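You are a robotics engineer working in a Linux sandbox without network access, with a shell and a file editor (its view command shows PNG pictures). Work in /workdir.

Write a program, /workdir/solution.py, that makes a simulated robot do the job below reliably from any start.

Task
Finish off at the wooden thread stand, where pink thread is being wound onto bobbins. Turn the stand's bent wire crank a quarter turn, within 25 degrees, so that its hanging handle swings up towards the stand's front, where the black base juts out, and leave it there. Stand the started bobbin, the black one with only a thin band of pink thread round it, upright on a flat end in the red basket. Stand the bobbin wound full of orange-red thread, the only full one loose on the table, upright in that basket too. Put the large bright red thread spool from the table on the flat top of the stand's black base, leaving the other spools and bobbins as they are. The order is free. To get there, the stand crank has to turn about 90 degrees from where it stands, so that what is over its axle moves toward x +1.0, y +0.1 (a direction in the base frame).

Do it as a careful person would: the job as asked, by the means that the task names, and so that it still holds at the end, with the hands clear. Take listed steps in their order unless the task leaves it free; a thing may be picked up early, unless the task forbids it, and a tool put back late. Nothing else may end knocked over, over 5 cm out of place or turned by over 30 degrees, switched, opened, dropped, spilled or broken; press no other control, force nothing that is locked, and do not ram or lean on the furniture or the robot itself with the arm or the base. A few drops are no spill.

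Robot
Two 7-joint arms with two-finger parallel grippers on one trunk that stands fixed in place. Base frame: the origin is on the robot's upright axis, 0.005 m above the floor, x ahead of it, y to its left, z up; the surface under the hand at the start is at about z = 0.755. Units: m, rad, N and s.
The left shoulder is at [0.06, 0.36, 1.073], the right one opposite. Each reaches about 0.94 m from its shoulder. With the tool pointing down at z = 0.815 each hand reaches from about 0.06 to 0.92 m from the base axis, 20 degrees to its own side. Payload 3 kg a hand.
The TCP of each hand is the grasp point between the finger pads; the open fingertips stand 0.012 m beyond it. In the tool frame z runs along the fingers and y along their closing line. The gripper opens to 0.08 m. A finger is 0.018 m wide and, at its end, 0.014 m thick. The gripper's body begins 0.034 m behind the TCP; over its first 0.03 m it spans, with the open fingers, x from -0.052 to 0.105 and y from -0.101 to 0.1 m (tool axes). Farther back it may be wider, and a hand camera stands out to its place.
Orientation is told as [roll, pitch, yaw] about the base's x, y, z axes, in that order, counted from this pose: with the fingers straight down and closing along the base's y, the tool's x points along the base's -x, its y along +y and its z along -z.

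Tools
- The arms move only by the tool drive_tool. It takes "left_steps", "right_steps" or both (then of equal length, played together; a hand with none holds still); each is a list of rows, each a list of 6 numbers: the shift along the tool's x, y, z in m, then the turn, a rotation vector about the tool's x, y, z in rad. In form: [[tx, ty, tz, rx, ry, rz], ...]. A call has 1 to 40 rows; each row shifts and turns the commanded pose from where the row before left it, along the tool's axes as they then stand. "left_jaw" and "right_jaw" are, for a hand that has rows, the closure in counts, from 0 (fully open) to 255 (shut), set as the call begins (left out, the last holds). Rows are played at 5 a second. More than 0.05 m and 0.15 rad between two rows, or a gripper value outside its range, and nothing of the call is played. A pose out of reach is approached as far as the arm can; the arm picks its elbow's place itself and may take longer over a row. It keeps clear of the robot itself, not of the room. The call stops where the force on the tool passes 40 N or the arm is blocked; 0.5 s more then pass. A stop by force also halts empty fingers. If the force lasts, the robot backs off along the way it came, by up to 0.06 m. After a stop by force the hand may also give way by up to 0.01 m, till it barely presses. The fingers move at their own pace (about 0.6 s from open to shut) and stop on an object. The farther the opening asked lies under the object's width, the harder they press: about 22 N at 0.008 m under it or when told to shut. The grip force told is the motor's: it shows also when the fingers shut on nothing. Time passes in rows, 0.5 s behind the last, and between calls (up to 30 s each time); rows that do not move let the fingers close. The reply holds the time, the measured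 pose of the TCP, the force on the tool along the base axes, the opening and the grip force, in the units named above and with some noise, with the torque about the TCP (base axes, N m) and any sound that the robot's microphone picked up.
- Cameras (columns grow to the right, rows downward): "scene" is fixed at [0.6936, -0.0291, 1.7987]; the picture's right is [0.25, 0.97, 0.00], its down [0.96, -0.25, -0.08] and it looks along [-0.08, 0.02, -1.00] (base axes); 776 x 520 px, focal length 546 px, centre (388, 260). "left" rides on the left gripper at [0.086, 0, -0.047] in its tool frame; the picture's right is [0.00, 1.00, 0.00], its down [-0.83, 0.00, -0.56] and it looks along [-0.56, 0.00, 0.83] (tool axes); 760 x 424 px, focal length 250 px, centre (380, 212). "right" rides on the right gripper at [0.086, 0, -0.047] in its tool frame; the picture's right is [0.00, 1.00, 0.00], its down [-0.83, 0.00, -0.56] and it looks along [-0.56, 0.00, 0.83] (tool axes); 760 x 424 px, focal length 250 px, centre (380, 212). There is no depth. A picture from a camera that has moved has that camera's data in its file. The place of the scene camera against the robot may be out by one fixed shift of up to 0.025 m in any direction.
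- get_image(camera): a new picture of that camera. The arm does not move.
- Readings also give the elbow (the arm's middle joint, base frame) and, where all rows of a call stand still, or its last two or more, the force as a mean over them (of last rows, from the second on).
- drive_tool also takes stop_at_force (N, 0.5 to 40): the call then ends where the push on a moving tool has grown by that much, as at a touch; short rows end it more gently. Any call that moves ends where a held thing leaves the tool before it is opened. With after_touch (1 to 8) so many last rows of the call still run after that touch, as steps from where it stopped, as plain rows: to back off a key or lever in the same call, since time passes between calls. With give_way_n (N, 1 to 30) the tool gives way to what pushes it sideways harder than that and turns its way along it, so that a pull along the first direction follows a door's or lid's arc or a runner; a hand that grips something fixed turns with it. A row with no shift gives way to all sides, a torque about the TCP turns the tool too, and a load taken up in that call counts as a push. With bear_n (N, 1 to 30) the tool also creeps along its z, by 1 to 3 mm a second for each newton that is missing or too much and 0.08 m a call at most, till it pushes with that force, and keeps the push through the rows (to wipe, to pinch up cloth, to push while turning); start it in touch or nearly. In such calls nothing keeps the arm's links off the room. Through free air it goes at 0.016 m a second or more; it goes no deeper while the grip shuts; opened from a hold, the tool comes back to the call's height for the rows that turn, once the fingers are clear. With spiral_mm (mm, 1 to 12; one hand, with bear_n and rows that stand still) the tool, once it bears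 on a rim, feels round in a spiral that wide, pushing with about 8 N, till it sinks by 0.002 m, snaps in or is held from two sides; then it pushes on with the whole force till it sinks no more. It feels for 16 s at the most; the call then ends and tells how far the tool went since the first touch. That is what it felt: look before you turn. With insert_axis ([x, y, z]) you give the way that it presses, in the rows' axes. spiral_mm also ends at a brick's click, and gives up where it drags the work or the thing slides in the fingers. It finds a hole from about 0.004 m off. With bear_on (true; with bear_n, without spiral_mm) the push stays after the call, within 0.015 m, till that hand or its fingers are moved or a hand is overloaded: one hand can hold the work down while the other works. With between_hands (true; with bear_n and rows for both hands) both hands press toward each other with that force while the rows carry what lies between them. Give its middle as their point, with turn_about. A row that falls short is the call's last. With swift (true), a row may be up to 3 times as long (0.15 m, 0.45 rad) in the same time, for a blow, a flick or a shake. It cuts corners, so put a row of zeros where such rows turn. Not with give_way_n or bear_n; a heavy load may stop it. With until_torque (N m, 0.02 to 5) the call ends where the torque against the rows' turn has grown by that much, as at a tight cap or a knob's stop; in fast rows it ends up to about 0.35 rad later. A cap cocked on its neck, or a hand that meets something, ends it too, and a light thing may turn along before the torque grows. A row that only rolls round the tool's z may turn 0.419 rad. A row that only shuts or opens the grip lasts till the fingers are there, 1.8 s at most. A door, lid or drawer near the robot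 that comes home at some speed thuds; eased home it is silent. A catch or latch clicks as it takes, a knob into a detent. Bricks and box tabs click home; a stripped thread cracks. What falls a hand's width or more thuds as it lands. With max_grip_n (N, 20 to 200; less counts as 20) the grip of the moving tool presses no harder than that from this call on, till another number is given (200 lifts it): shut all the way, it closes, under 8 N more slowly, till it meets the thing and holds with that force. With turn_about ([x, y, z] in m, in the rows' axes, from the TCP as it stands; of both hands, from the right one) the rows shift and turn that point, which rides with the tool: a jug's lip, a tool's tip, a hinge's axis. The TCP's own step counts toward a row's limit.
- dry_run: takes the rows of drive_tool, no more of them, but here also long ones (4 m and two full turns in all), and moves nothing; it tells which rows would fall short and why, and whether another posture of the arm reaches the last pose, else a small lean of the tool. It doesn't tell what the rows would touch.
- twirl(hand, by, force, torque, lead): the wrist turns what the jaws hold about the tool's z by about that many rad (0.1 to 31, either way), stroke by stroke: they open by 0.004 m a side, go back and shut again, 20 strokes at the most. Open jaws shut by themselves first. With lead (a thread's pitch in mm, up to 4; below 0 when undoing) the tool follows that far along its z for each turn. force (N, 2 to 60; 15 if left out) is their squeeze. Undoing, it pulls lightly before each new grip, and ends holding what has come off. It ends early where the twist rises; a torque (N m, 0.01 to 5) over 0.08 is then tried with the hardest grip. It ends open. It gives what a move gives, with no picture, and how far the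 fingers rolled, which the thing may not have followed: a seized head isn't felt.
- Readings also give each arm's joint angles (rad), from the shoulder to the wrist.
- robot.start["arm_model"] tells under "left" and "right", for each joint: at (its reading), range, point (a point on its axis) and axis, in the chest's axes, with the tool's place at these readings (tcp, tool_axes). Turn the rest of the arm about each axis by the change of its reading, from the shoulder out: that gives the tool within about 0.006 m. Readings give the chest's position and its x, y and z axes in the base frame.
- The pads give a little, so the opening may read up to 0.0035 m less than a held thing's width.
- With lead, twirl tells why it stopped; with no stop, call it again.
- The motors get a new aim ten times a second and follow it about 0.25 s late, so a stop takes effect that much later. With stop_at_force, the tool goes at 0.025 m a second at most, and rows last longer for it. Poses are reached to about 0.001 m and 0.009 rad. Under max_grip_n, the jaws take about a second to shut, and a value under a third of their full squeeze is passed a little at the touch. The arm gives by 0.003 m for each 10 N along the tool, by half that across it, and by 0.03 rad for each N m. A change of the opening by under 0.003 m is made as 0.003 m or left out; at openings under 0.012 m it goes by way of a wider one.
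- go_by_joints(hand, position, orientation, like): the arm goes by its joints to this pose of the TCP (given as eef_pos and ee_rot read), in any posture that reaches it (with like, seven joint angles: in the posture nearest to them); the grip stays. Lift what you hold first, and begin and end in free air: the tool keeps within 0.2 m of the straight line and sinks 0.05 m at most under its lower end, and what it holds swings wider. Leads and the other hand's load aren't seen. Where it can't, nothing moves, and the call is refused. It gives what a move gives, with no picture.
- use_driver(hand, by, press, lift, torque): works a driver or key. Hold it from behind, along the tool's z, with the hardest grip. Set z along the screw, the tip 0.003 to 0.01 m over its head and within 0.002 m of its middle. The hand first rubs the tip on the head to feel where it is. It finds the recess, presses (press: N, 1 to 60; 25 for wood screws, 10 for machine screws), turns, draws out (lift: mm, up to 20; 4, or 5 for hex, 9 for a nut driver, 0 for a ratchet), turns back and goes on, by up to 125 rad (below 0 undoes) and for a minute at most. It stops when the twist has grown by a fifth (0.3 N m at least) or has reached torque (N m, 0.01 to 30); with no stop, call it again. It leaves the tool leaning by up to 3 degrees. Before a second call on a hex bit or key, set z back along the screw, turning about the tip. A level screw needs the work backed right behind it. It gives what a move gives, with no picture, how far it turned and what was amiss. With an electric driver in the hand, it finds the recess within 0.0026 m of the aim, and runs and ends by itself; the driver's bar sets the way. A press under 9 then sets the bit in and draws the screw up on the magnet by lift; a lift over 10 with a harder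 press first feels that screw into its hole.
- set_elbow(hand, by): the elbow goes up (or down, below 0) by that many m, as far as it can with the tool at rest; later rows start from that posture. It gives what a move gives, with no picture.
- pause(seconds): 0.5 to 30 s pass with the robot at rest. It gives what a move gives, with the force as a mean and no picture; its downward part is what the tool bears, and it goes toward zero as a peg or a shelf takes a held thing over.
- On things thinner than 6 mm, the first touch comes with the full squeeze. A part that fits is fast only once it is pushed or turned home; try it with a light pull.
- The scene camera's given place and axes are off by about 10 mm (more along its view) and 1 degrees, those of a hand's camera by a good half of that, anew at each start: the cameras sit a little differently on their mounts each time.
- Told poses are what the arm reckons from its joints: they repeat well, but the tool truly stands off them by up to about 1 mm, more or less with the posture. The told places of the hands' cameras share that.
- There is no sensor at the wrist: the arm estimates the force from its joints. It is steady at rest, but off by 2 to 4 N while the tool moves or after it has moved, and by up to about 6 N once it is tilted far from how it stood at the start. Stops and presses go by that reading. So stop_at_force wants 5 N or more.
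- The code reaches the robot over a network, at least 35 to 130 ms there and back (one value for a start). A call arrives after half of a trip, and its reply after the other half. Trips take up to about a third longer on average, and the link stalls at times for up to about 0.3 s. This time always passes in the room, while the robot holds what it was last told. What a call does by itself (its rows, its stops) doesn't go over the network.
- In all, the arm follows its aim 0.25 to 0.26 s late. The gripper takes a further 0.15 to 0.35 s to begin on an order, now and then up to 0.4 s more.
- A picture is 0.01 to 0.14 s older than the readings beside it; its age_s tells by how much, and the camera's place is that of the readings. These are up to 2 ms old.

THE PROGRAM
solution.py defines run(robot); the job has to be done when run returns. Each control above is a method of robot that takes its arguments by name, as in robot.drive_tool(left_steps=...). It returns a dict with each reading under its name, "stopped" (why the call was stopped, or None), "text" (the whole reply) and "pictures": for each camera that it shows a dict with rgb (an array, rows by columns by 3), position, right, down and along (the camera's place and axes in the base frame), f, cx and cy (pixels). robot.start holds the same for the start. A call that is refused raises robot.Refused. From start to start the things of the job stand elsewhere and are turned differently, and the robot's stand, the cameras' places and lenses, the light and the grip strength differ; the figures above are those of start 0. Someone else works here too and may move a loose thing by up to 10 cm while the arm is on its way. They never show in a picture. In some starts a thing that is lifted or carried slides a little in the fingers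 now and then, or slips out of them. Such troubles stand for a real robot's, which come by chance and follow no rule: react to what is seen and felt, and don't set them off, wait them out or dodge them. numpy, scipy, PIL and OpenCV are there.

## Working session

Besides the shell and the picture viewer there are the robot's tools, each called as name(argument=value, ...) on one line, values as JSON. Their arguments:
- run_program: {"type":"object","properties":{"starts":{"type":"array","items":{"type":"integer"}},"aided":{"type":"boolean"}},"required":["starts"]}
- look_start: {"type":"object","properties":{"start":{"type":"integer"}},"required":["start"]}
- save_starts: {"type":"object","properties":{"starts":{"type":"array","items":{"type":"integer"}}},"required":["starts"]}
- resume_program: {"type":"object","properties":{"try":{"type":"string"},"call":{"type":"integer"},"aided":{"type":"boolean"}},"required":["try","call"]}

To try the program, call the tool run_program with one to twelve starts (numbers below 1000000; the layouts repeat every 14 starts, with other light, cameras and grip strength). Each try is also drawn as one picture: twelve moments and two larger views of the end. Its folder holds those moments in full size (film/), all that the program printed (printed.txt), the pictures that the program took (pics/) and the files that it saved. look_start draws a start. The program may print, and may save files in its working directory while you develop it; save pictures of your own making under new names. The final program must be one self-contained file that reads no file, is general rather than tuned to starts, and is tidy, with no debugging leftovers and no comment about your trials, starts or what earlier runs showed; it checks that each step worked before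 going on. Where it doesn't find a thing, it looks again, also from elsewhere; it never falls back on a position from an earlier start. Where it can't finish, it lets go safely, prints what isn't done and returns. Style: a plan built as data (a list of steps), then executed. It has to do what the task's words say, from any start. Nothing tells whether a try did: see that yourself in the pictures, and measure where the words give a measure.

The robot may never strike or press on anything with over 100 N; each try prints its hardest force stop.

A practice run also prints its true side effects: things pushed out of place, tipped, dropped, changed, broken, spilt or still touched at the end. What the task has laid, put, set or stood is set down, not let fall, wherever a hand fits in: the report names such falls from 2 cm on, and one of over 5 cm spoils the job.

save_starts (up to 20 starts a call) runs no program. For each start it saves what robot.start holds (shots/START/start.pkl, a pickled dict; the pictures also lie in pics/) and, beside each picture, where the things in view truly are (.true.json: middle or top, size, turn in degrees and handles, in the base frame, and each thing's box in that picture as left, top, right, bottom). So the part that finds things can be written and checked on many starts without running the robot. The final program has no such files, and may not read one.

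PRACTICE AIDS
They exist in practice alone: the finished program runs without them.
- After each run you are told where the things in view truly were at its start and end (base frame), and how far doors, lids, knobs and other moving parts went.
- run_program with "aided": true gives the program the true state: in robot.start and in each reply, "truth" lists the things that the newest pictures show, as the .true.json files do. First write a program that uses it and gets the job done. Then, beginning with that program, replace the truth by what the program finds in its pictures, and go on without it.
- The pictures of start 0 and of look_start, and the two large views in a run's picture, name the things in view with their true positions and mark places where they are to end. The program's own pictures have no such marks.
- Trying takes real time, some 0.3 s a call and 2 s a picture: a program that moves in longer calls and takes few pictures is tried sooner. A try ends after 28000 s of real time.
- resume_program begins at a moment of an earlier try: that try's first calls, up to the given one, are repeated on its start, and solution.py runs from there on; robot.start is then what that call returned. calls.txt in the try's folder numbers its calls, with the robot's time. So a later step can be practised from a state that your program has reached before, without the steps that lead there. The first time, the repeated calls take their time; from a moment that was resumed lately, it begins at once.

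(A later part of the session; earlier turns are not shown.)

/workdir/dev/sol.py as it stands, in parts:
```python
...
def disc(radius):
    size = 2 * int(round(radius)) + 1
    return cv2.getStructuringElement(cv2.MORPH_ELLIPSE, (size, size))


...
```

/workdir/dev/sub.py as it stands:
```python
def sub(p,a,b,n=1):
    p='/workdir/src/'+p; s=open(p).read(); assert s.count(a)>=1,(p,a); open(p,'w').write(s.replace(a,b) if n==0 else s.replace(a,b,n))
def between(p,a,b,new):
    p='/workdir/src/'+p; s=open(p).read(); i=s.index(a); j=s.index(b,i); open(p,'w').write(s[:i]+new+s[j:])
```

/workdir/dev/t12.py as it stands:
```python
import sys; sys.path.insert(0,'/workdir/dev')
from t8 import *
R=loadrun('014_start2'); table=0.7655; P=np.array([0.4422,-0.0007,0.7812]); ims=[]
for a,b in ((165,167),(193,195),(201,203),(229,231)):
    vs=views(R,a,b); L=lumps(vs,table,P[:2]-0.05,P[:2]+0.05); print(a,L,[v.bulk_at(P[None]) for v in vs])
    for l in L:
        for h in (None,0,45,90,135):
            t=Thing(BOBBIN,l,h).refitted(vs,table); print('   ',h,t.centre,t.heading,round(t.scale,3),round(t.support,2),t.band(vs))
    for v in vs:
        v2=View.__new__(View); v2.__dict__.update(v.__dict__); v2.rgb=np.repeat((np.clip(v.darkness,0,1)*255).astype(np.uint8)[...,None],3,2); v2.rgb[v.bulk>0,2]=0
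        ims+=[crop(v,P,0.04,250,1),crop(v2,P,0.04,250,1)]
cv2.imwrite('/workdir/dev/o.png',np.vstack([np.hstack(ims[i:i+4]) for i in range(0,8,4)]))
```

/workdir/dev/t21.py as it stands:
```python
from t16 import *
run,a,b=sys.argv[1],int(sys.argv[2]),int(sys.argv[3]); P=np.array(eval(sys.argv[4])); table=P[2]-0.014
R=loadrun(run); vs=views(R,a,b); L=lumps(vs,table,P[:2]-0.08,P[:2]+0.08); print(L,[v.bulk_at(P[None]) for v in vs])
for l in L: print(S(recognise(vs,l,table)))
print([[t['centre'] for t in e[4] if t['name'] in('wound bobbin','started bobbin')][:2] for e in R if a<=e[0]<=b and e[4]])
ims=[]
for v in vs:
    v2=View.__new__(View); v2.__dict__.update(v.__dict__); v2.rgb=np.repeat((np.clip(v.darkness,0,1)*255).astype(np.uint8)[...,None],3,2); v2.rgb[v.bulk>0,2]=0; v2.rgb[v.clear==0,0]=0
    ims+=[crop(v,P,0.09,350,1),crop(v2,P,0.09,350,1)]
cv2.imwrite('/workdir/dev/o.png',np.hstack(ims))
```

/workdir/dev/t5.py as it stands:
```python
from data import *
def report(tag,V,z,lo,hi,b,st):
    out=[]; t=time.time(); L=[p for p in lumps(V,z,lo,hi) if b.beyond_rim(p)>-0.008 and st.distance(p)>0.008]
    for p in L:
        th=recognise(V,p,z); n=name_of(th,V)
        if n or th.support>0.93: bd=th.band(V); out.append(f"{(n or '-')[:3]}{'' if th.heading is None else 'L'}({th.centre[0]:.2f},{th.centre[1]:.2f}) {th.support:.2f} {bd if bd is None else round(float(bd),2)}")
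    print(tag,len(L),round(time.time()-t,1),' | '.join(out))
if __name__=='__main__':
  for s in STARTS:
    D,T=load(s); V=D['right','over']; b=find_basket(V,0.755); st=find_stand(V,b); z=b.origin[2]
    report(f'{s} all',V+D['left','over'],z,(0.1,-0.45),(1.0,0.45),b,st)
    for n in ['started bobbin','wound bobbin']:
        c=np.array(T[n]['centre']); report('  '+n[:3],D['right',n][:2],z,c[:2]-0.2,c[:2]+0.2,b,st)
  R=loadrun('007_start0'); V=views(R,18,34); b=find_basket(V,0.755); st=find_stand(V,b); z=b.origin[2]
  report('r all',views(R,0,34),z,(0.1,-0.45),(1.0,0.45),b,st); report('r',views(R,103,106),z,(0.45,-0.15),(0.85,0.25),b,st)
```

View /workdir/dev/o.png

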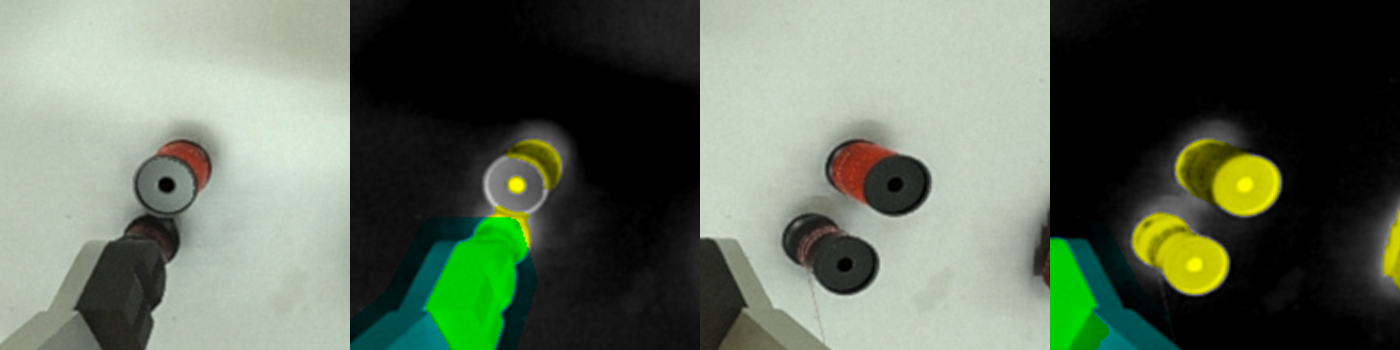

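```bash
cd /workdir/dev && python - <<'E'
from sub import *
between('2_view.py','''        solid = (self.brightness < np.clip''','''        solid = cv2.morphologyEx(solid.astype''','''        rims = self.brightness < 0.68 * cv2.dilate(self.brightness, disc(3))
        solid = (self.brightness < np.clip(0.45 * ground, 0.25, 0.45)) | (self.tint > 0.4) | (self.redness > 0.12) | rims
''')
E
python t21.py 016_start3 50 55 0.4878,0.0051,0.7661; cp o.png o2.png; python t5.py | cut -c1-170; python t12.py | grep -E "^[0-9]"
```

```text
[[ 0.4888  0.0031  0.7681]
 [ 0.5368 -0.0059  0.7681]] [array([0.0148]), array([0.0158])]
[0.4881 0.005  0.766 ] None s0.93 sup1.00
[ 0.5307 -0.0139  0.7657] None s0.93 sup1.00
[[[0.53, -0.014, 0.766], [0.488, 0.005, 0.766]], [[0.53, -0.014, 0.766], [0.488, 0.005, 0.766]]]
0 all 12 2.3 larL(0.50,0.17) 1.00 0.71 | wou(0.53,-0.10) 1.00 0.51 | sta(0.66,0.05) 1.00 0.17
  sta 5 0.3 wou(0.53,-0.10) 1.00 0.59 | sta(0.66,0.05) 1.00 0.19 | -(0.70,0.25) 0.98 -0.03 | -(0.81,0.25) 1.00 -0.02
  wou 5 0.5 wou(0.53,-0.10) 1.00 0.58 | sta(0.66,0.05) 1.00 0.19
1 all 10 1.8 wou(0.44,-0.04) 1.00 0.57 | larL(0.50,0.10) 1.00 0.66 | sta(0.62,0.01) 1.00 0.21 | -(0.82,0.12) 1.00 -0.03
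  sta 3 0.2 larL(0.50,0.10) 0.90 0.67 | sta(0.62,0.01) 1.00 0.24 | -(0.81,0.12) 0.96 0.0
  wou 3 0.2 wou(0.44,-0.04) 1.00 0.53 | larL(0.50,0.10) 1.00 0.64 | sta(0.62,0.01) 1.00 0.26
2 all 9 1.9 wou(0.44,-0.03) 1.00 0.61 | larL(0.44,0.16) 1.00 0.62 | sta(0.46,0.06) 1.00 0.24
  sta 4 0.3 wou(0.44,-0.03) 1.00 0.61 | larL(0.44,0.16) 0.98 0.59 | sta(0.46,0.06) 1.00 0.25
  wou 3 0.2 larL(0.44,0.16) 0.99 0.6 | wou(0.44,-0.03) 1.00 0.63 | sta(0.46,0.06) 1.00 0.26
7 all 10 1.9 wou(0.54,-0.17) 1.00 0.49 | larL(0.54,0.09) 1.00 0.71 | sta(0.62,0.01) 1.00 0.19 | -(0.86,0.10) 1.00 -0.02
  sta 3 0.2 wou(0.54,-0.17) 1.00 0.53 | larL(0.54,0.09) 0.95 0.69 | sta(0.62,0.01) 1.00 0.21
  wou 2 0.1 wou(0.54,-0.17) 1.00 0.53 | sta(0.62,0.01) 1.00 0.24
8 all 10 2.0 wou(0.52,-0.01) 1.00 0.49 | larL(0.54,0.14) 1.00 0.7 | sta(0.66,0.02) 1.00 0.25
  sta 5 0.3 wou(0.52,-0.01) 1.00 0.49 | larL(0.54,0.14) 0.91 0.69 | sta(0.66,0.02) 1.00 0.24 | -(0.86,0.16) 0.95 -0.03
  wou 3 0.2 wou(0.52,-0.01) 1.00 0.49 | larL(0.54,0.14) 1.00 0.68 | sta(0.66,0.02) 1.00 0.28
9 all 11 2.1 wou(0.44,-0.02) 1.00 0.62 | sta(0.51,0.04) 1.00 0.21 | larL(0.52,0.15) 1.00 0.69
  sta 5 0.4 wou(0.44,-0.02) 1.00 0.61 | sta(0.51,0.04) 1.00 0.23 | larL(0.52,0.16) 1.00 0.71
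  wou 3 0.2 wou(0.44,-0.02) 1.00 0.6 | sta(0.51,0.04) 1.00 0.26 | larL(0.52,0.16) 1.00 0.72
r all 9 2.1 larL(0.50,0.17) 1.00 0.7 | wou(0.53,-0.10) 1.00 0.51 | sta(0.66,0.05) 1.00 0.17
r 4 0.2 larL(0.50,0.17) 0.89 0.68 | sta(0.66,0.06) 1.00 0.17 | -(0.70,0.25) 0.97 -0.01 | -(0.81,0.25) 1.00 0.01
165 [[0.4432 0.0003 0.7815]] [array([0.0156]), array([0.0164])]
193 [[0.4432 0.0003 0.7815]] [array([0.0158]), array([0.0157])]
201 [[0.4432 0.0003 0.7815]] [array([0.0158]), array([0.0158])]
229 [[0.4432 0.0003 0.7815]] [array([0.0154]), array([0.0159])]
```

```bash
cd /workdir; ls; wc -l src/*.py; cat dev/build.sh dev/dbg.sh dev/tr.sh; cat src/1_base.py src/2_view.py src/3_fit.py
```

```text
dev
pics
runs
shots
solution.py
src
start0
   86 src/1_base.py
  156 src/2_view.py
   76 src/3_fit.py
  168 src/4_scene.py
  144 src/5_things.py
  117 src/6_room.py
  173 src/7_arm.py
  540 src/8_job.py
 1460 total
cd /workdir; cat src/[0-9]_*.py > dev/sol.py
sh /workdir/dev/build.sh; cat /workdir/dev/sol.py /workdir/dev/debug_tail.py > /workdir/solution.py; cd /workdir && python -c "import solution"; rm -rf /workdir/__pycache__
grep -v -E "   name|sight|find_basket|feel|  fit|close_on|added_bobb|seek_at|pick |calibrate|SOUND|best_place" /workdir/runs/$1/trace.txt | sed -E 's/T\([BS],\[[^]]*\],[^)]*\) \(/(/; s/np.float64//g; s/ +/ /g' | cut -c1-170
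"""Finish off at the thread stand: two bobbins into the basket, the spool onto the base, the crank up.

Everything is measured with the hand cameras, whose mounts are calibrated from the first pictures.
Lengths are in metres and angles in degrees. An attitude is (roll, pitch, yaw) of the tool; a positive
pitch raises the hand's camera, a negative one points the fingers forward.
"""
import contextlib
import itertools
from dataclasses import dataclass, replace
from functools import cached_property

import cv2
import numpy as np
from scipy import ndimage
from scipy.optimize import least_squares
from scipy.spatial.transform import Rotation

UP = np.array([0.0, 0.0, 1.0])
TOOL_DOWN = np.diag([-1.0, 1.0, -1.0])
CAMERA_IN_TOOL = np.array([0.086, 0.0, -0.047])
FINGERTIP = 0.012
FULL_OPENING = 0.08
GRIP_FORCE = 22


class Trouble(Exception):
    """A step went wrong in a way that is worth another look and another try."""


class Slip(Trouble):
    """A held thing has left the fingers."""


# ---------------------------------------------------------------- geometry

def yawed(angle):
    c, s = np.cos(np.radians(angle)), np.sin(np.radians(angle))
    return np.array([[c, -s, 0.0], [s, c, 0.0], [0.0, 0.0, 1.0]])


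def tool_axes(attitude):
    return Rotation.from_euler("xyz", attitude, degrees=True).as_matrix() @ TOOL_DOWN


def wrapped(angle, period=360.0):
    return (angle + period / 2) % period - period / 2


def unit(vectors):
    return vectors / np.maximum(np.linalg.norm(vectors, axis=-1, keepdims=True), 1e-12)


def grid(*axes):
    """All combinations of the given coordinates, one point per row."""
    return np.stack(np.meshgrid(*axes, indexing="ij"), axis=-1).reshape(-1, len(axes)).astype(float)


def line(start, end, count):
    return np.linspace(np.asarray(start, float), np.asarray(end, float), count)


def box_distance(points, low, high):
    """Signed distance to a box, negative inside."""
    beyond = np.maximum(np.asarray(low) - points, points - np.asarray(high))
    return np.linalg.norm(np.maximum(beyond, 0), axis=-1) + np.minimum(beyond.max(axis=-1), 0)


def disc(radius):
    size = 2 * int(round(radius)) + 1
    return cv2.getStructuringElement(cv2.MORPH_ELLIPSE, (size, size))


def sample(image, pixels, outside=0.0):
    """Interpolated values of a one-channel image at (column, row) positions."""
    return ndimage.map_coordinates(image, [pixels[..., 1], pixels[..., 0]], order=1, cval=outside,
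                                   output=np.float32)


def blobs(mask, least_area):
    """The connected parts of a mask as arrays of (column, row), the largest first."""
    count, labels, stats, _ = cv2.connectedComponentsWithStats(mask.astype(np.uint8))
    order = sorted(range(1, count), key=lambda k: -stats[k, cv2.CC_STAT_AREA])
    return [np.argwhere(labels == k)[:, ::-1].astype(float) for k in order
            if stats[k, cv2.CC_STAT_AREA] >= least_area]


# ---------------------------------------------------------------- pictures

class View:
    """A picture with its camera. For a hand's camera, tool is (position, axes, opening)."""

    def __init__(self, picture, tool=None):
        self.rgb, self.tool = picture["rgb"], tool
        self.focal, self.centre = picture["f"], np.array([picture["cx"], picture["cy"]]) - 0.5
        self.told_position = np.array(picture["position"], float)
        told_axes = np.column_stack([picture["right"], picture["down"], picture["along"]])
        self.told_axes = Rotation.from_matrix(told_axes).as_matrix()
        self.mount(np.zeros(6))

    def mount(self, error):
        """Correct the camera by its mounting error: a turn and a shift in its own axes."""
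        self.axes = self.told_axes @ Rotation.from_rotvec(error[:3]).as_matrix()
        self.position = self.told_position + self.told_axes @ error[3:]
        self.__dict__.pop("clear", None)

    def rays(self, pixels):
        flat = (np.asarray(pixels, float) - self.centre) / self.focal
        return unit(np.concatenate([flat, np.ones_like(flat[..., :1])], axis=-1) @ self.axes.T)

    def depth(self, points):
        return (points - self.position) @ self.axes[:, 2]

    def project(self, points):
        local = (points - self.position) @ self.axes
        return local[..., :2] / np.maximum(local[..., 2:], 1e-3) * self.focal + self.centre

    def on_level(self, pixels, z):
        rays = self.rays(pixels)
        return self.position + rays * (z - self.position[2]) / np.minimum(rays[..., 2:], -1e-3)

    def sees(self, points):
        return sample(self.clear, self.project(points)) > 0.99

    def bulk_at(self, points):
        return sample(self.bulk, self.project(points)) * self.depth(points) / self.focal

    @cached_property
    def clear(self):
        """1 where the hand's own fingers are not in the way."""
        mask = np.ones(self.rgb.shape[:2], np.uint8)
        if self.tool is not None:
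            position, axes, opening = self.tool
            for side, section in itertools.product((-1, 1), FINGER_SECTIONS):
                corners = (section + [0, opening / 2, 0]) * [1, side, 1] @ axes.T + position
                cv2.fillConvexPoly(mask, cv2.convexHull(self.project(corners).astype(np.int32)), 0)
        return cv2.erode(mask, disc(5))

    @cached_property
    def colour(self):
        """The picture scaled so that the pale table or wall is white, at 1."""
        smooth = cv2.GaussianBlur(self.rgb.astype(np.float32), (0, 0), 0.7)
        some = smooth[::4, ::4].reshape(-1, 3)
        some = some[some.min(axis=1) > 0.62 * some.max(axis=1)]
        pale = some[some.sum(axis=1) >= np.percentile(some.sum(axis=1), 70)]
        return smooth / np.maximum(np.median(pale, axis=0), 1)

    @cached_property
    def brightness(self):
        return self.colour.mean(axis=2)

    @cached_property
    def paleness(self):
        """High on the table, low on black things and on red ones."""
        return self.colour[..., 1]

    @cached_property
    def darkness(self):
        """High on black things, low on the table and on red things."""
        return 1 - self.colour[..., 0]

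    @cached_property
    def red_excess(self):
        """High on red things, low on grey, brown and yellow ones."""
        red, green, blue = np.moveaxis(self.colour, 2, 0)
        return red - np.maximum(green, blue) - np.maximum(green - blue, 0)

    @cached_property
    def redness(self):
        """The red excess whatever the shade."""
        return self.red_excess / (self.colour[..., 0] + 0.08)

    @cached_property
    def tint(self):
        """How far from grey a pixel is."""
        return np.ptp(self.colour, axis=2) / (self.colour.max(axis=2) + 0.08)

    @cached_property
    def bulk(self):
        """How many pixels deep each one lies within something that is not the bare table."""
        ground = cv2.dilate(cv2.blur(self.brightness, (5, 5)), np.ones((61, 61), np.uint8))
        rims = self.brightness < 0.68 * cv2.dilate(self.brightness, disc(3))
        solid = (self.brightness < np.clip(0.45 * ground, 0.25, 0.45)) | (self.tint > 0.4) | (self.redness > 0.12) | rims
        solid = cv2.morphologyEx(solid.astype(np.uint8), cv2.MORPH_CLOSE, disc(2))
        _, gaps, stats, _ = cv2.connectedComponentsWithStats(1 - solid, connectivity=4)
        solid = cv2.morphologyEx(solid | (stats[gaps, cv2.CC_STAT_AREA] < 1500), cv2.MORPH_OPEN, disc(2))
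        return cv2.distanceTransform(solid, cv2.DIST_L2, 5)

    @cached_property
    def wiry(self):
        """How much each pixel looks like a thin dark line on a pale ground."""
        shade = self.colour.max(axis=2)
        ground = cv2.morphologyEx(shade, cv2.MORPH_CLOSE, disc(7))
        contrast = np.minimum((ground - shade) / (ground + 0.1), 0.45) / 0.45
        return cv2.GaussianBlur(contrast * self.clear, (0, 0), 1.8)


FINGER_SECTIONS = [
    grid((-0.010, 0.010), (-0.001, 0.016), (0.012, -0.006)),
    np.vstack([grid((-0.010, 0.010), (0.004, 0.016), (-0.004,)), grid((-0.012, 0.012), (0.012, 0.027), (-0.024,))]),
    grid((-0.012, 0.012), (0.0, 0.027), (-0.024, -0.04)),
]


def epipolar_misses(first, second, pixels_a, pixels_b):
    """By how many pixels the rays of matched points miss each other."""
    rays_a, rays_b = first.rays(pixels_a), second.rays(pixels_b)
    across_a = np.cross(second.position - first.position, rays_a)
    across_b = np.cross(second.position - first.position, rays_b)
    size = np.sqrt((across_a ** 2).sum(axis=1) + (across_b ** 2).sum(axis=1))
    return (across_a * rays_b).sum(axis=1) / size * first.focal


def calibrate(views):
    """The mounting error of a hand's camera that makes the rays of matched features meet."""
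    sift, features, pairs = cv2.SIFT_create(2500, contrastThreshold=0.02, enable_precise_upscale=True), [], []
    for view in views:
        grey = (np.sqrt(np.clip(view.rgb.mean(axis=2) / np.percentile(view.rgb, 98), 0, 1)) * 255).astype(np.uint8)
        points, codes = sift.detectAndCompute(grey, cv2.erode(view.clear, disc(12)))
        features.append((np.array([point.pt for point in points]), np.sqrt(codes / codes.sum(axis=1)[:, None])))
    for (a, (pixels_a, codes_a)), (b, (pixels_b, codes_b)) in itertools.combinations(zip(views, features), 2):
        if np.linalg.norm(a.position - b.position) < 0.03:
            continue
        matches = np.array([(best.queryIdx, best.trainIdx)
                            for best, second in cv2.BFMatcher().knnMatch(codes_a, codes_b, k=2)
                            if best.distance < 0.75 * second.distance], int).reshape(-1, 2)
        matched_a, matched_b = pixels_a[matches[:, 0]], pixels_b[matches[:, 1]]
        near = np.abs(epipolar_misses(a, b, matched_a, matched_b)) < 12
        pairs.append((a, b, matched_a[near], matched_b[near]))

    def misses(error):
        for view in views:
            view.mount(error)
        return np.concatenate([epipolar_misses(*pair) for pair in pairs] + [error / 0.03])

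    error = np.zeros(6)
    for tolerance in (3.0, 1.0, 0.4):
        error = least_squares(misses, error, loss="cauchy", f_scale=tolerance, x_scale=0.01).x
    if np.count_nonzero(np.abs(misses(error)) < 1) < 120:
        raise Trouble("too few features to calibrate the camera")
    return error


# ---------------------------------------------------------------- fitting shapes to pictures

PROBE_STEP = 0.25
CLEAR_EDGE = 0.05


def hull_segments(pixels):
    corners = cv2.convexHull(pixels.astype(np.float32), returnPoints=False)[:, 0]
    return np.column_stack([corners, np.roll(corners, -1)])


def falling_edge(feature):
    """Scores places along outward lines by how steeply the named image feature falls there."""
    return lambda view, pixels: -np.gradient(sample(getattr(view, feature), pixels), axis=1) / PROBE_STEP


def dark_line(view, pixels):
    return sample(view.wiry, pixels) * CLEAR_EDGE / 0.6


def match_edges(view, points, segments_of, score, reach):
    """For marks spread along a model's drawing: their recipe, their normal, the nearest edge and its strength."""
    pixels = view.project(points)
    segments = segments_of(pixels)
    spans = pixels[segments[:, 1]] - pixels[segments[:, 0]]
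    lengths = np.linalg.norm(spans, axis=1) + 1e-9
    places = np.linspace(0, lengths.sum(), int(np.clip(lengths.sum() / 3, 12, 160)), endpoint=False)
    which = np.searchsorted(np.cumsum(lengths), places, side="right")
    share = 1 - (np.cumsum(lengths)[which] - places) / lengths[which]
    corners = np.eye(len(points))
    recipe = corners[segments[which, 0]] * (1 - share[:, None]) + corners[segments[which, 1]] * share[:, None]
    marks = recipe @ points
    seen = view.sees(marks) & (view.depth(marks) > 0.04)
    recipe, marks, normals = recipe[seen], marks[seen], unit(spans[which][seen])[:, ::-1] * [1, -1]
    width = np.clip(reach * view.focal / max(view.depth(points).mean(), 0.04), 2.0, 30.0)
    offsets = np.arange(-width, width + PROBE_STEP / 2, PROBE_STEP)
    probes = view.project(marks)[:, None] + offsets[:, None] * normals[:, None]
    scores = score(view, probes) * (sample(view.clear, probes) > 0.99)
    best = np.argmax(scores * np.exp(-0.7 * (offsets / width) ** 2), axis=1)
    rows = np.arange(len(best))
    return recipe, normals, probes[rows, best], np.clip(scores[rows, best] / CLEAR_EDGE, 0, 1)


def fit_shape(views, shape, segments_of, score, start, spread, reaches):
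    """Adjust a shape's parameters till its drawing lies on the pictures' edges.

    Returns the parameters and, for each view, the share of the drawing that the picture bears out.
    """
    start, spread = np.array(start, float), np.array(spread, float)
    parameters = start

    def gaps(values, matches):
        points = shape(values)
        return [((view.project(recipe @ points) - found) * normals).sum(axis=1)
                for view, (recipe, normals, found, _) in zip(views, matches)]

    def misses(values, matches, softness):
        gap = np.concatenate(gaps(values, matches))
        strength = np.concatenate([match[3] for match in matches])
        return np.concatenate([strength * gap / np.hypot(1, gap / softness), (values - start) / spread])

    for reach in reaches:
        matches = [match_edges(view, shape(parameters), segments_of, score, reach) for view in views]
        parameters = least_squares(misses, parameters, x_scale=spread, max_nfev=12,
                                   args=(matches, max(reach * 300, 0.7))).x
    support = [np.sum(match[3] * (np.abs(gap) < 1.2)) / len(gap) if len(gap) >= 10 else np.nan
               for gap, match in zip(gaps(parameters, matches), matches)]
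    return parameters, np.array(support)


def typical(support):
    """The support in the better half of the views that show the shape at all."""
    shown = np.sort(support[~np.isnan(support)])
    return shown[len(shown) // 2:].mean() if len(shown) else 0.0
```

```bash
cd /workdir; cat src/4_scene.py src/5_things.py
```

```text
# ---------------------------------------------------------------- the basket

@dataclass
class Frame:
    """Level axes whose x points away from the robot."""
    origin: np.ndarray
    yaw: float

    def world(self, local):
        return self.origin + np.asarray(local, float) @ yawed(self.yaw).T

    def local(self, points):
        return (points - self.origin) @ yawed(self.yaw)


def rounded_rectangle(half_length, half_width, radius, z):
    angles = np.radians(np.repeat([0, 90, 180, 270], 5) + np.tile(np.linspace(0, 90, 5), 4))
    signs = np.repeat([[1, 1], [-1, 1], [-1, -1], [1, -1]], 5, axis=0)
    flat = signs * [half_length - radius, half_width - radius] + radius * np.column_stack([np.cos(angles), np.sin(angles)])
    return np.column_stack([flat, np.full(len(flat), z)])


@dataclass
class Basket(Frame):
    """The origin is on the table under the basket's middle; the shape is given at scale 1."""
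    scale: float

    OUTLINE = np.vstack([rounded_rectangle(0.158, 0.128, 0.025, 0.080),
                         rounded_rectangle(0.158, 0.128, 0.025, 0.069),
                         rounded_rectangle(0.133, 0.103, 0.015, 0.0)])
    # Corners of the part where its bobbins stand two high.
    STACK = ((0.03, 0.03, 0.0), (0.14, 0.11, 0.066))

    @property
    def floor(self):
        return self.origin[2] + 0.004

    def beyond_rim(self, points):
        """Level distance outside the rim's outer edge, negative within it."""
        corner = np.array([0.133, 0.103]) * self.scale
        return box_distance(self.local(points)[..., :2], -corner, corner) - 0.025 * self.scale

    def distance(self, points):
        local, outside = self.local(points) / self.scale, self.beyond_rim(points)
        wall = np.interp(local[..., 2], (0, 0.08), (0.028, 0.013)) * self.scale
        top = np.where(np.abs(local[..., 1]) < 0.06, 0.088, 0.080)
        sides = np.maximum(np.maximum(outside, -outside - wall), (local[..., 2] - top) * self.scale)
        return np.minimum(sides, box_distance(local, *self.STACK))

    def refitted(self, views, reaches, firmness=1.0):
        """The best fit near this one and its support. Firmness holds on to the known size and height."""
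        def shape(values):
            return Frame(values[:3], values[3]).world(self.OUTLINE * values[4])

        values, support = fit_shape(views, shape, hull_segments, falling_edge("red_excess"),
                                    [*self.origin, self.yaw, self.scale],
                                    [0.02, 0.02, 0.01 / firmness, 10, 0.03 / firmness], reaches)
        return Basket(values[:3], values[3], values[4]), typical(support)


def find_basket(views, table, known=None):
    """Starts from where it was and from each view's largest red patch; keeps the fit that is borne out best."""
    guesses = [replace(known, origin=known.world(shift)) for shift in grid((0, -0.05, 0.05), (0, -0.05, 0.05), [0])
               ] if known else []
    for view in views:
        patches = blobs(cv2.morphologyEx((view.redness > 0.45).astype(np.uint8), cv2.MORPH_CLOSE, disc(3)), 3000)
        if patches:
            spots = view.on_level(cv2.convexHull(patches[0].astype(np.float32))[:, 0], table + 0.075)
            middle, sides, angle = cv2.minAreaRect(spots[:, :2].astype(np.float32))
            if 0.2 < min(sides) and max(sides) < 0.4:
                yaw = wrapped(angle + 90 * (sides[1] > sides[0]), 180)
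                guesses.append(Basket(np.array([*middle, table]), yaw, known.scale if known else 0.96))
    fits = [guess.refitted(views, (0.03, 0.015, 0.006, 0.003), firmness=50 if known else 1) for guess in guesses]
    basket, support = max(fits, key=lambda fit: fit[1], default=(None, 0))
    if support < 0.7:
        raise Trouble("the basket is not in sight")
    return basket


# ---------------------------------------------------------------- the stand

@dataclass
class Stand(Frame):
    """The origin is the middle of the axle. The swing is the crank's angle from hanging, towards the front."""
    swing: float

    AXLE_HEIGHT = 0.214
    BASE_TOP = -0.136
    FLAT_TOP = ((-0.125, -0.088), (0.0, 0.085))
    ELBOW = np.array([0.0, -0.193, 0.0])
    # Corners of the wire as (distance from the axle, place along it), and the stretches between them that show.
    WIRE = np.array([(0, 0.080), (0, 0.050), (0, -0.055), (0, -0.085), (0, -0.125), (0, -0.186), (0.007, -0.193),
                     (0.078, -0.193), (0.085, -0.186), (0.085, -0.169), (0.082, -0.164), (0.068, -0.154)])
    STRETCHES = np.array([(0, 1), (2, 3), (4, 5), (6, 7), (8, 9), (10, 11)])

    # Corners of the base, the spools piled at its back, both posts, the axle and the wall behind.
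    SOLIDS = [((-0.13, -0.088, -0.3), (0.06, 0.088, BASE_TOP)), ((-0.01, -0.088, -0.3), (0.06, 0.088, -0.06)),
              ((-0.018, -0.113, -0.3), (0.018, -0.092, 0.014)), ((-0.018, 0.09, -0.3), (0.018, 0.11, 0.031)),
              ((-0.012, -0.196, -0.012), (0.012, 0.11, 0.012)), ((0.06, -1, -1), (1, 1, 1))]

    @property
    def base_top(self):
        return self.origin[2] + self.BASE_TOP

    def distance(self, points):
        crank = self.local(self.wire()[6:])
        solids = self.SOLIDS + [(crank.min(axis=0) - 0.003, crank.max(axis=0) + 0.003)]
        local = self.local(points)
        return np.min([box_distance(local, *corners) for corners in solids], axis=0)

    def on_crank(self, radius, along=ELBOW[1], swing=None):
        angle = np.radians(self.swing if swing is None else swing)
        return self.world(np.stack(np.broadcast_arrays(-radius * np.sin(angle), along, -radius * np.cos(angle)), axis=-1))

    def wire(self):
        return self.on_crank(*self.WIRE.T)

    @classmethod
    def from_elbow(cls, elbow, yaw, swing):
        return cls(elbow - yawed(yaw) @ cls.ELBOW, yaw, swing)

    def swung(self, views, least, most):
        """The same stand with the swing at which the views show the crank's arm best, and how well they do."""
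        swings = np.arange(least, most, 2.0)[:, None]
        arm = self.on_crank(np.linspace(0.02, 0.08, 7), swing=swings)
        handle = self.on_crank(0.085, np.array([-0.18, -0.17]), swings)
        merits = agreed(views, "wiry", np.concatenate([arm, handle], axis=1)).mean(axis=1)
        return replace(self, swing=swings[merits.argmax(), 0]), merits.max()

    def refitted(self, views, reaches, firmness=1.0):
        def placed(values):
            return Stand.from_elbow(values[:3], *values[3:])

        values, support = fit_shape(views, lambda values: placed(values).wire(), lambda _: self.STRETCHES, dark_line,
                                    [*self.world(self.ELBOW), self.yaw, self.swing],
                                    [*np.array([0.01, 0.01, 0.01, 5]) / firmness, 20], reaches)
        return placed(values), typical(support)


def agreed(views, feature, points):
    """The mean of an image feature over the views of each point; less where fewer than three show it."""
    seen = np.array([view.sees(points) for view in views])
    values = np.array([sample(getattr(view, feature), view.project(points)) for view in views])
    return (values * seen).sum(axis=0) / np.maximum(seen.sum(axis=0), min(3, len(views)))


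def find_stand(views, basket):
    """Looks around the basket for the crank's bent wire, with the pink supply spool on its axle."""
    elbows = basket.world(grid(np.arange(-0.1, 0.35, 0.003), np.arange(-0.3, 0.4, 0.003),
                               Stand.AXLE_HEIGHT + np.array([-0.006, -0.003, 0, 0.003, 0.006])))
    elbows = elbows[np.argsort(-agreed(views, "wiry", elbows))[:3000]]
    yaws = np.arange(-24, 25, 1.5)
    bare, wound = np.array([0.01, 0.025, 0.04, 0.055, 0.115, 0.13]), np.array([0.17, 0.19, 0.21])
    axles = np.array([agreed(views, "wiry", elbows[:, None] + bare[:, None] * yawed(yaw)[:, 1]).mean(axis=1)
                      + agreed(views, "redness", elbows[:, None] + wound[:, None] * yawed(yaw)[:, 1]).min(axis=1)
                      for yaw in yaws])
    guesses = []
    for k in np.argsort(-axles.max(axis=0))[:150]:
        stand, merit = Stand.from_elbow(elbows[k], yaws[axles[:, k].argmax()], 0).swung(views, -45, 60)
        guesses.append((axles[:, k].max() + merit, stand))
    guesses.sort(key=lambda guess: -guess[0])
    stand, support = max((guess.refitted(views, (0.008, 0.004, 0.002)) for _, guess in guesses[:3]),
                         key=lambda fit: fit[1])
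    if support < 0.6:
        raise Trouble("the crank is not in sight")
    return stand


# ---------------------------------------------------------------- the loose things

WOUND_BOBBIN, STARTED_BOBBIN, LARGE_SPOOL = "wound bobbin", "started bobbin", "large spool"


@dataclass(frozen=True)
class Form:
    """A body of revolution, as (place along the axis, radius) for one half of it."""
    profile: tuple
    feature: str
    waisted: bool


BOBBIN = Form(((0.0148, 0.0165), (0.0125, 0.0165)), "darkness", True)
SPOOL = Form(((0.029, 0.005), (0.0255, 0.0155), (0.021, 0.0196)), "red_excess", False)
RING = np.exp(2j * np.pi * np.arange(32) / 32)


@dataclass
class Thing:
    """A bobbin or spool. The heading is the direction of its axis if it lies, None if it stands."""
    form: Form
    centre: np.ndarray
    heading: float | None
    scale: float = 0.95
    support: float = 0.0

    @property
    def radius(self):
        return self.scale * max(radius for _, radius in self.form.profile)

    @property
    def length(self):
        return self.scale * 2 * self.form.profile[0][0]

    @property
    def height(self):
        return self.length if self.heading is None else 2 * self.radius

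    @property
    def toppled(self):
        return self.form is BOBBIN and self.heading is not None

    @property
    def ground(self):
        return self.centre[2] - self.height / 2

    @property
    def axes(self):
        """Two directions across it and the one along it."""
        return np.eye(3) if self.heading is None else yawed(self.heading)[:, [1, 2, 0]]

    @property
    def axis(self):
        return self.axes[:, 2]

    def ring(self, along, radius):
        local = np.column_stack([RING.real * radius, RING.imag * radius, np.full(len(RING), along)])
        return self.centre + self.scale * local @ self.axes.T

    def outline(self):
        return np.vstack([self.ring(end * along, radius) for end in (1, -1) for along, radius in self.form.profile])

    def segments(self, pixels):
        segments = hull_segments(pixels)
        ends = segments // (len(pixels) // 2)
        return segments[ends[:, 0] == ends[:, 1]] if self.form.waisted else segments

    def refitted(self, views, ground, reaches=(0.008, 0.004, 0.002), rise=0.001):
        """The best fit near this one of a thing that rests at about the height ground."""
        def placed(values):
            thing = Thing(self.form, values[:3].copy(), None if self.heading is None else values[3], values[4])
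            thing.centre[2] += thing.height / 2
            return thing

        values, support = fit_shape(views, lambda values: placed(values).outline(), self.segments,
                                    falling_edge(self.form.feature),
                                    [*self.centre[:2], ground, self.heading or 0.0, self.scale],
                                    [0.02, 0.02, rise, 45, 0.04], reaches)
        return replace(placed(values), support=typical(support) if 0.86 < values[4] < 1.08 else 0.0)

    def band(self, views):
        """The redness of the reddest ring around a bobbin's waist, None if the flanges hide it in every view."""
        waist, seen = np.array([self.ring(along, 0.012) for along in np.linspace(-0.006, 0.004, 6)]), []
        local = (waist - self.centre) @ self.axes
        for view in views:
            to_eye = unit(view.position - waist) @ self.axes
            climb = (self.length / 2 - local[..., 2] * np.sign(to_eye[..., 2])) / (np.abs(to_eye[..., 2]) + 1e-3)
            past_flange = np.linalg.norm((local + climb[..., None] * to_eye)[..., :2], axis=-1) > self.radius + 0.002
            facing = (unit(local[..., :2]) * unit(to_eye[..., :2])).sum(axis=-1) > 0.6
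            shown = past_flange & facing & view.sees(waist)
            if shown[3].sum() >= 4:
                redness = sample(view.redness, view.project(waist))
                seen.append(max(ring[part].mean() for ring, part in zip(redness, shown) if part.sum() >= 4))
        return np.median(seen) if seen else None


def peaks(values, least):
    return (values == ndimage.maximum_filter(values, 9)) & (values > least)


def lumps(views, table, low, high):
    """Places between two corners on the table where most views agree on something of a bobbin's bulk."""
    xs, ys = np.arange(low[0], high[0], 0.003), np.arange(low[1], high[1], 0.003)
    points = grid(xs, ys, [table + 0.016])
    bulks = np.sort([np.where(view.sees(points), view.bulk_at(points), np.inf) for view in views], axis=0)
    bulk = bulks[(np.isfinite(bulks).sum(axis=0) * 0.4).astype(int), np.arange(len(points))]
    bulk = ndimage.gaussian_filter(np.where(np.isfinite(bulk), bulk, 0).reshape(len(xs), len(ys)), 1.0)
    return points[(peaks(bulk, 0.007) & (bulk < 0.027)).ravel()]


def recognise(views, place, ground, forms=None):
    """The bobbin or spool, standing or lying, that explains a lump best."""
    views = sorted((view for view in views if view.sees(place[None])[0]),
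                   key=lambda view: np.linalg.norm(view.position - place))[:4]
    around = place + grid([-0.005, 0, 0.005], [-0.005, 0, 0.005], [ground + 0.026 - place[2]])
    red = np.mean([sample(view.redness, view.project(around)) > 0.4 for view in views])
    fits = []
    for form in forms or ((SPOOL, BOBBIN) if red > 0.5 else (BOBBIN,)):
        for heading in (None, 0, 45, 90, 135):
            fits.append(Thing(form, place, heading).refitted(views, ground))
            if fits[-1].support > 0.85:
                return fits[-1]
    return max(fits, key=lambda thing: thing.support)


def recognise_around(views, place, ground, form, spacing):
    """The same from several starting points, for use among other things' edges."""
    shifts = spacing * grid((0, -1, 1), (0, -1, 1), [0])
    return max((recognise(views, place + shift, ground, [form]) for shift in shifts), key=lambda thing: thing.support)


def name_of(thing, views):
    """Which of the job's things this is, if any. Bobbins differ in the colour of their waist."""
    if thing.support < 0.75:
        return None
    if thing.form is SPOOL:
        return LARGE_SPOOL
    band = thing.band(views)
    if band is None or band < 0.09:
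        return None
    return WOUND_BOBBIN if band > 0.39 else STARTED_BOBBIN
```

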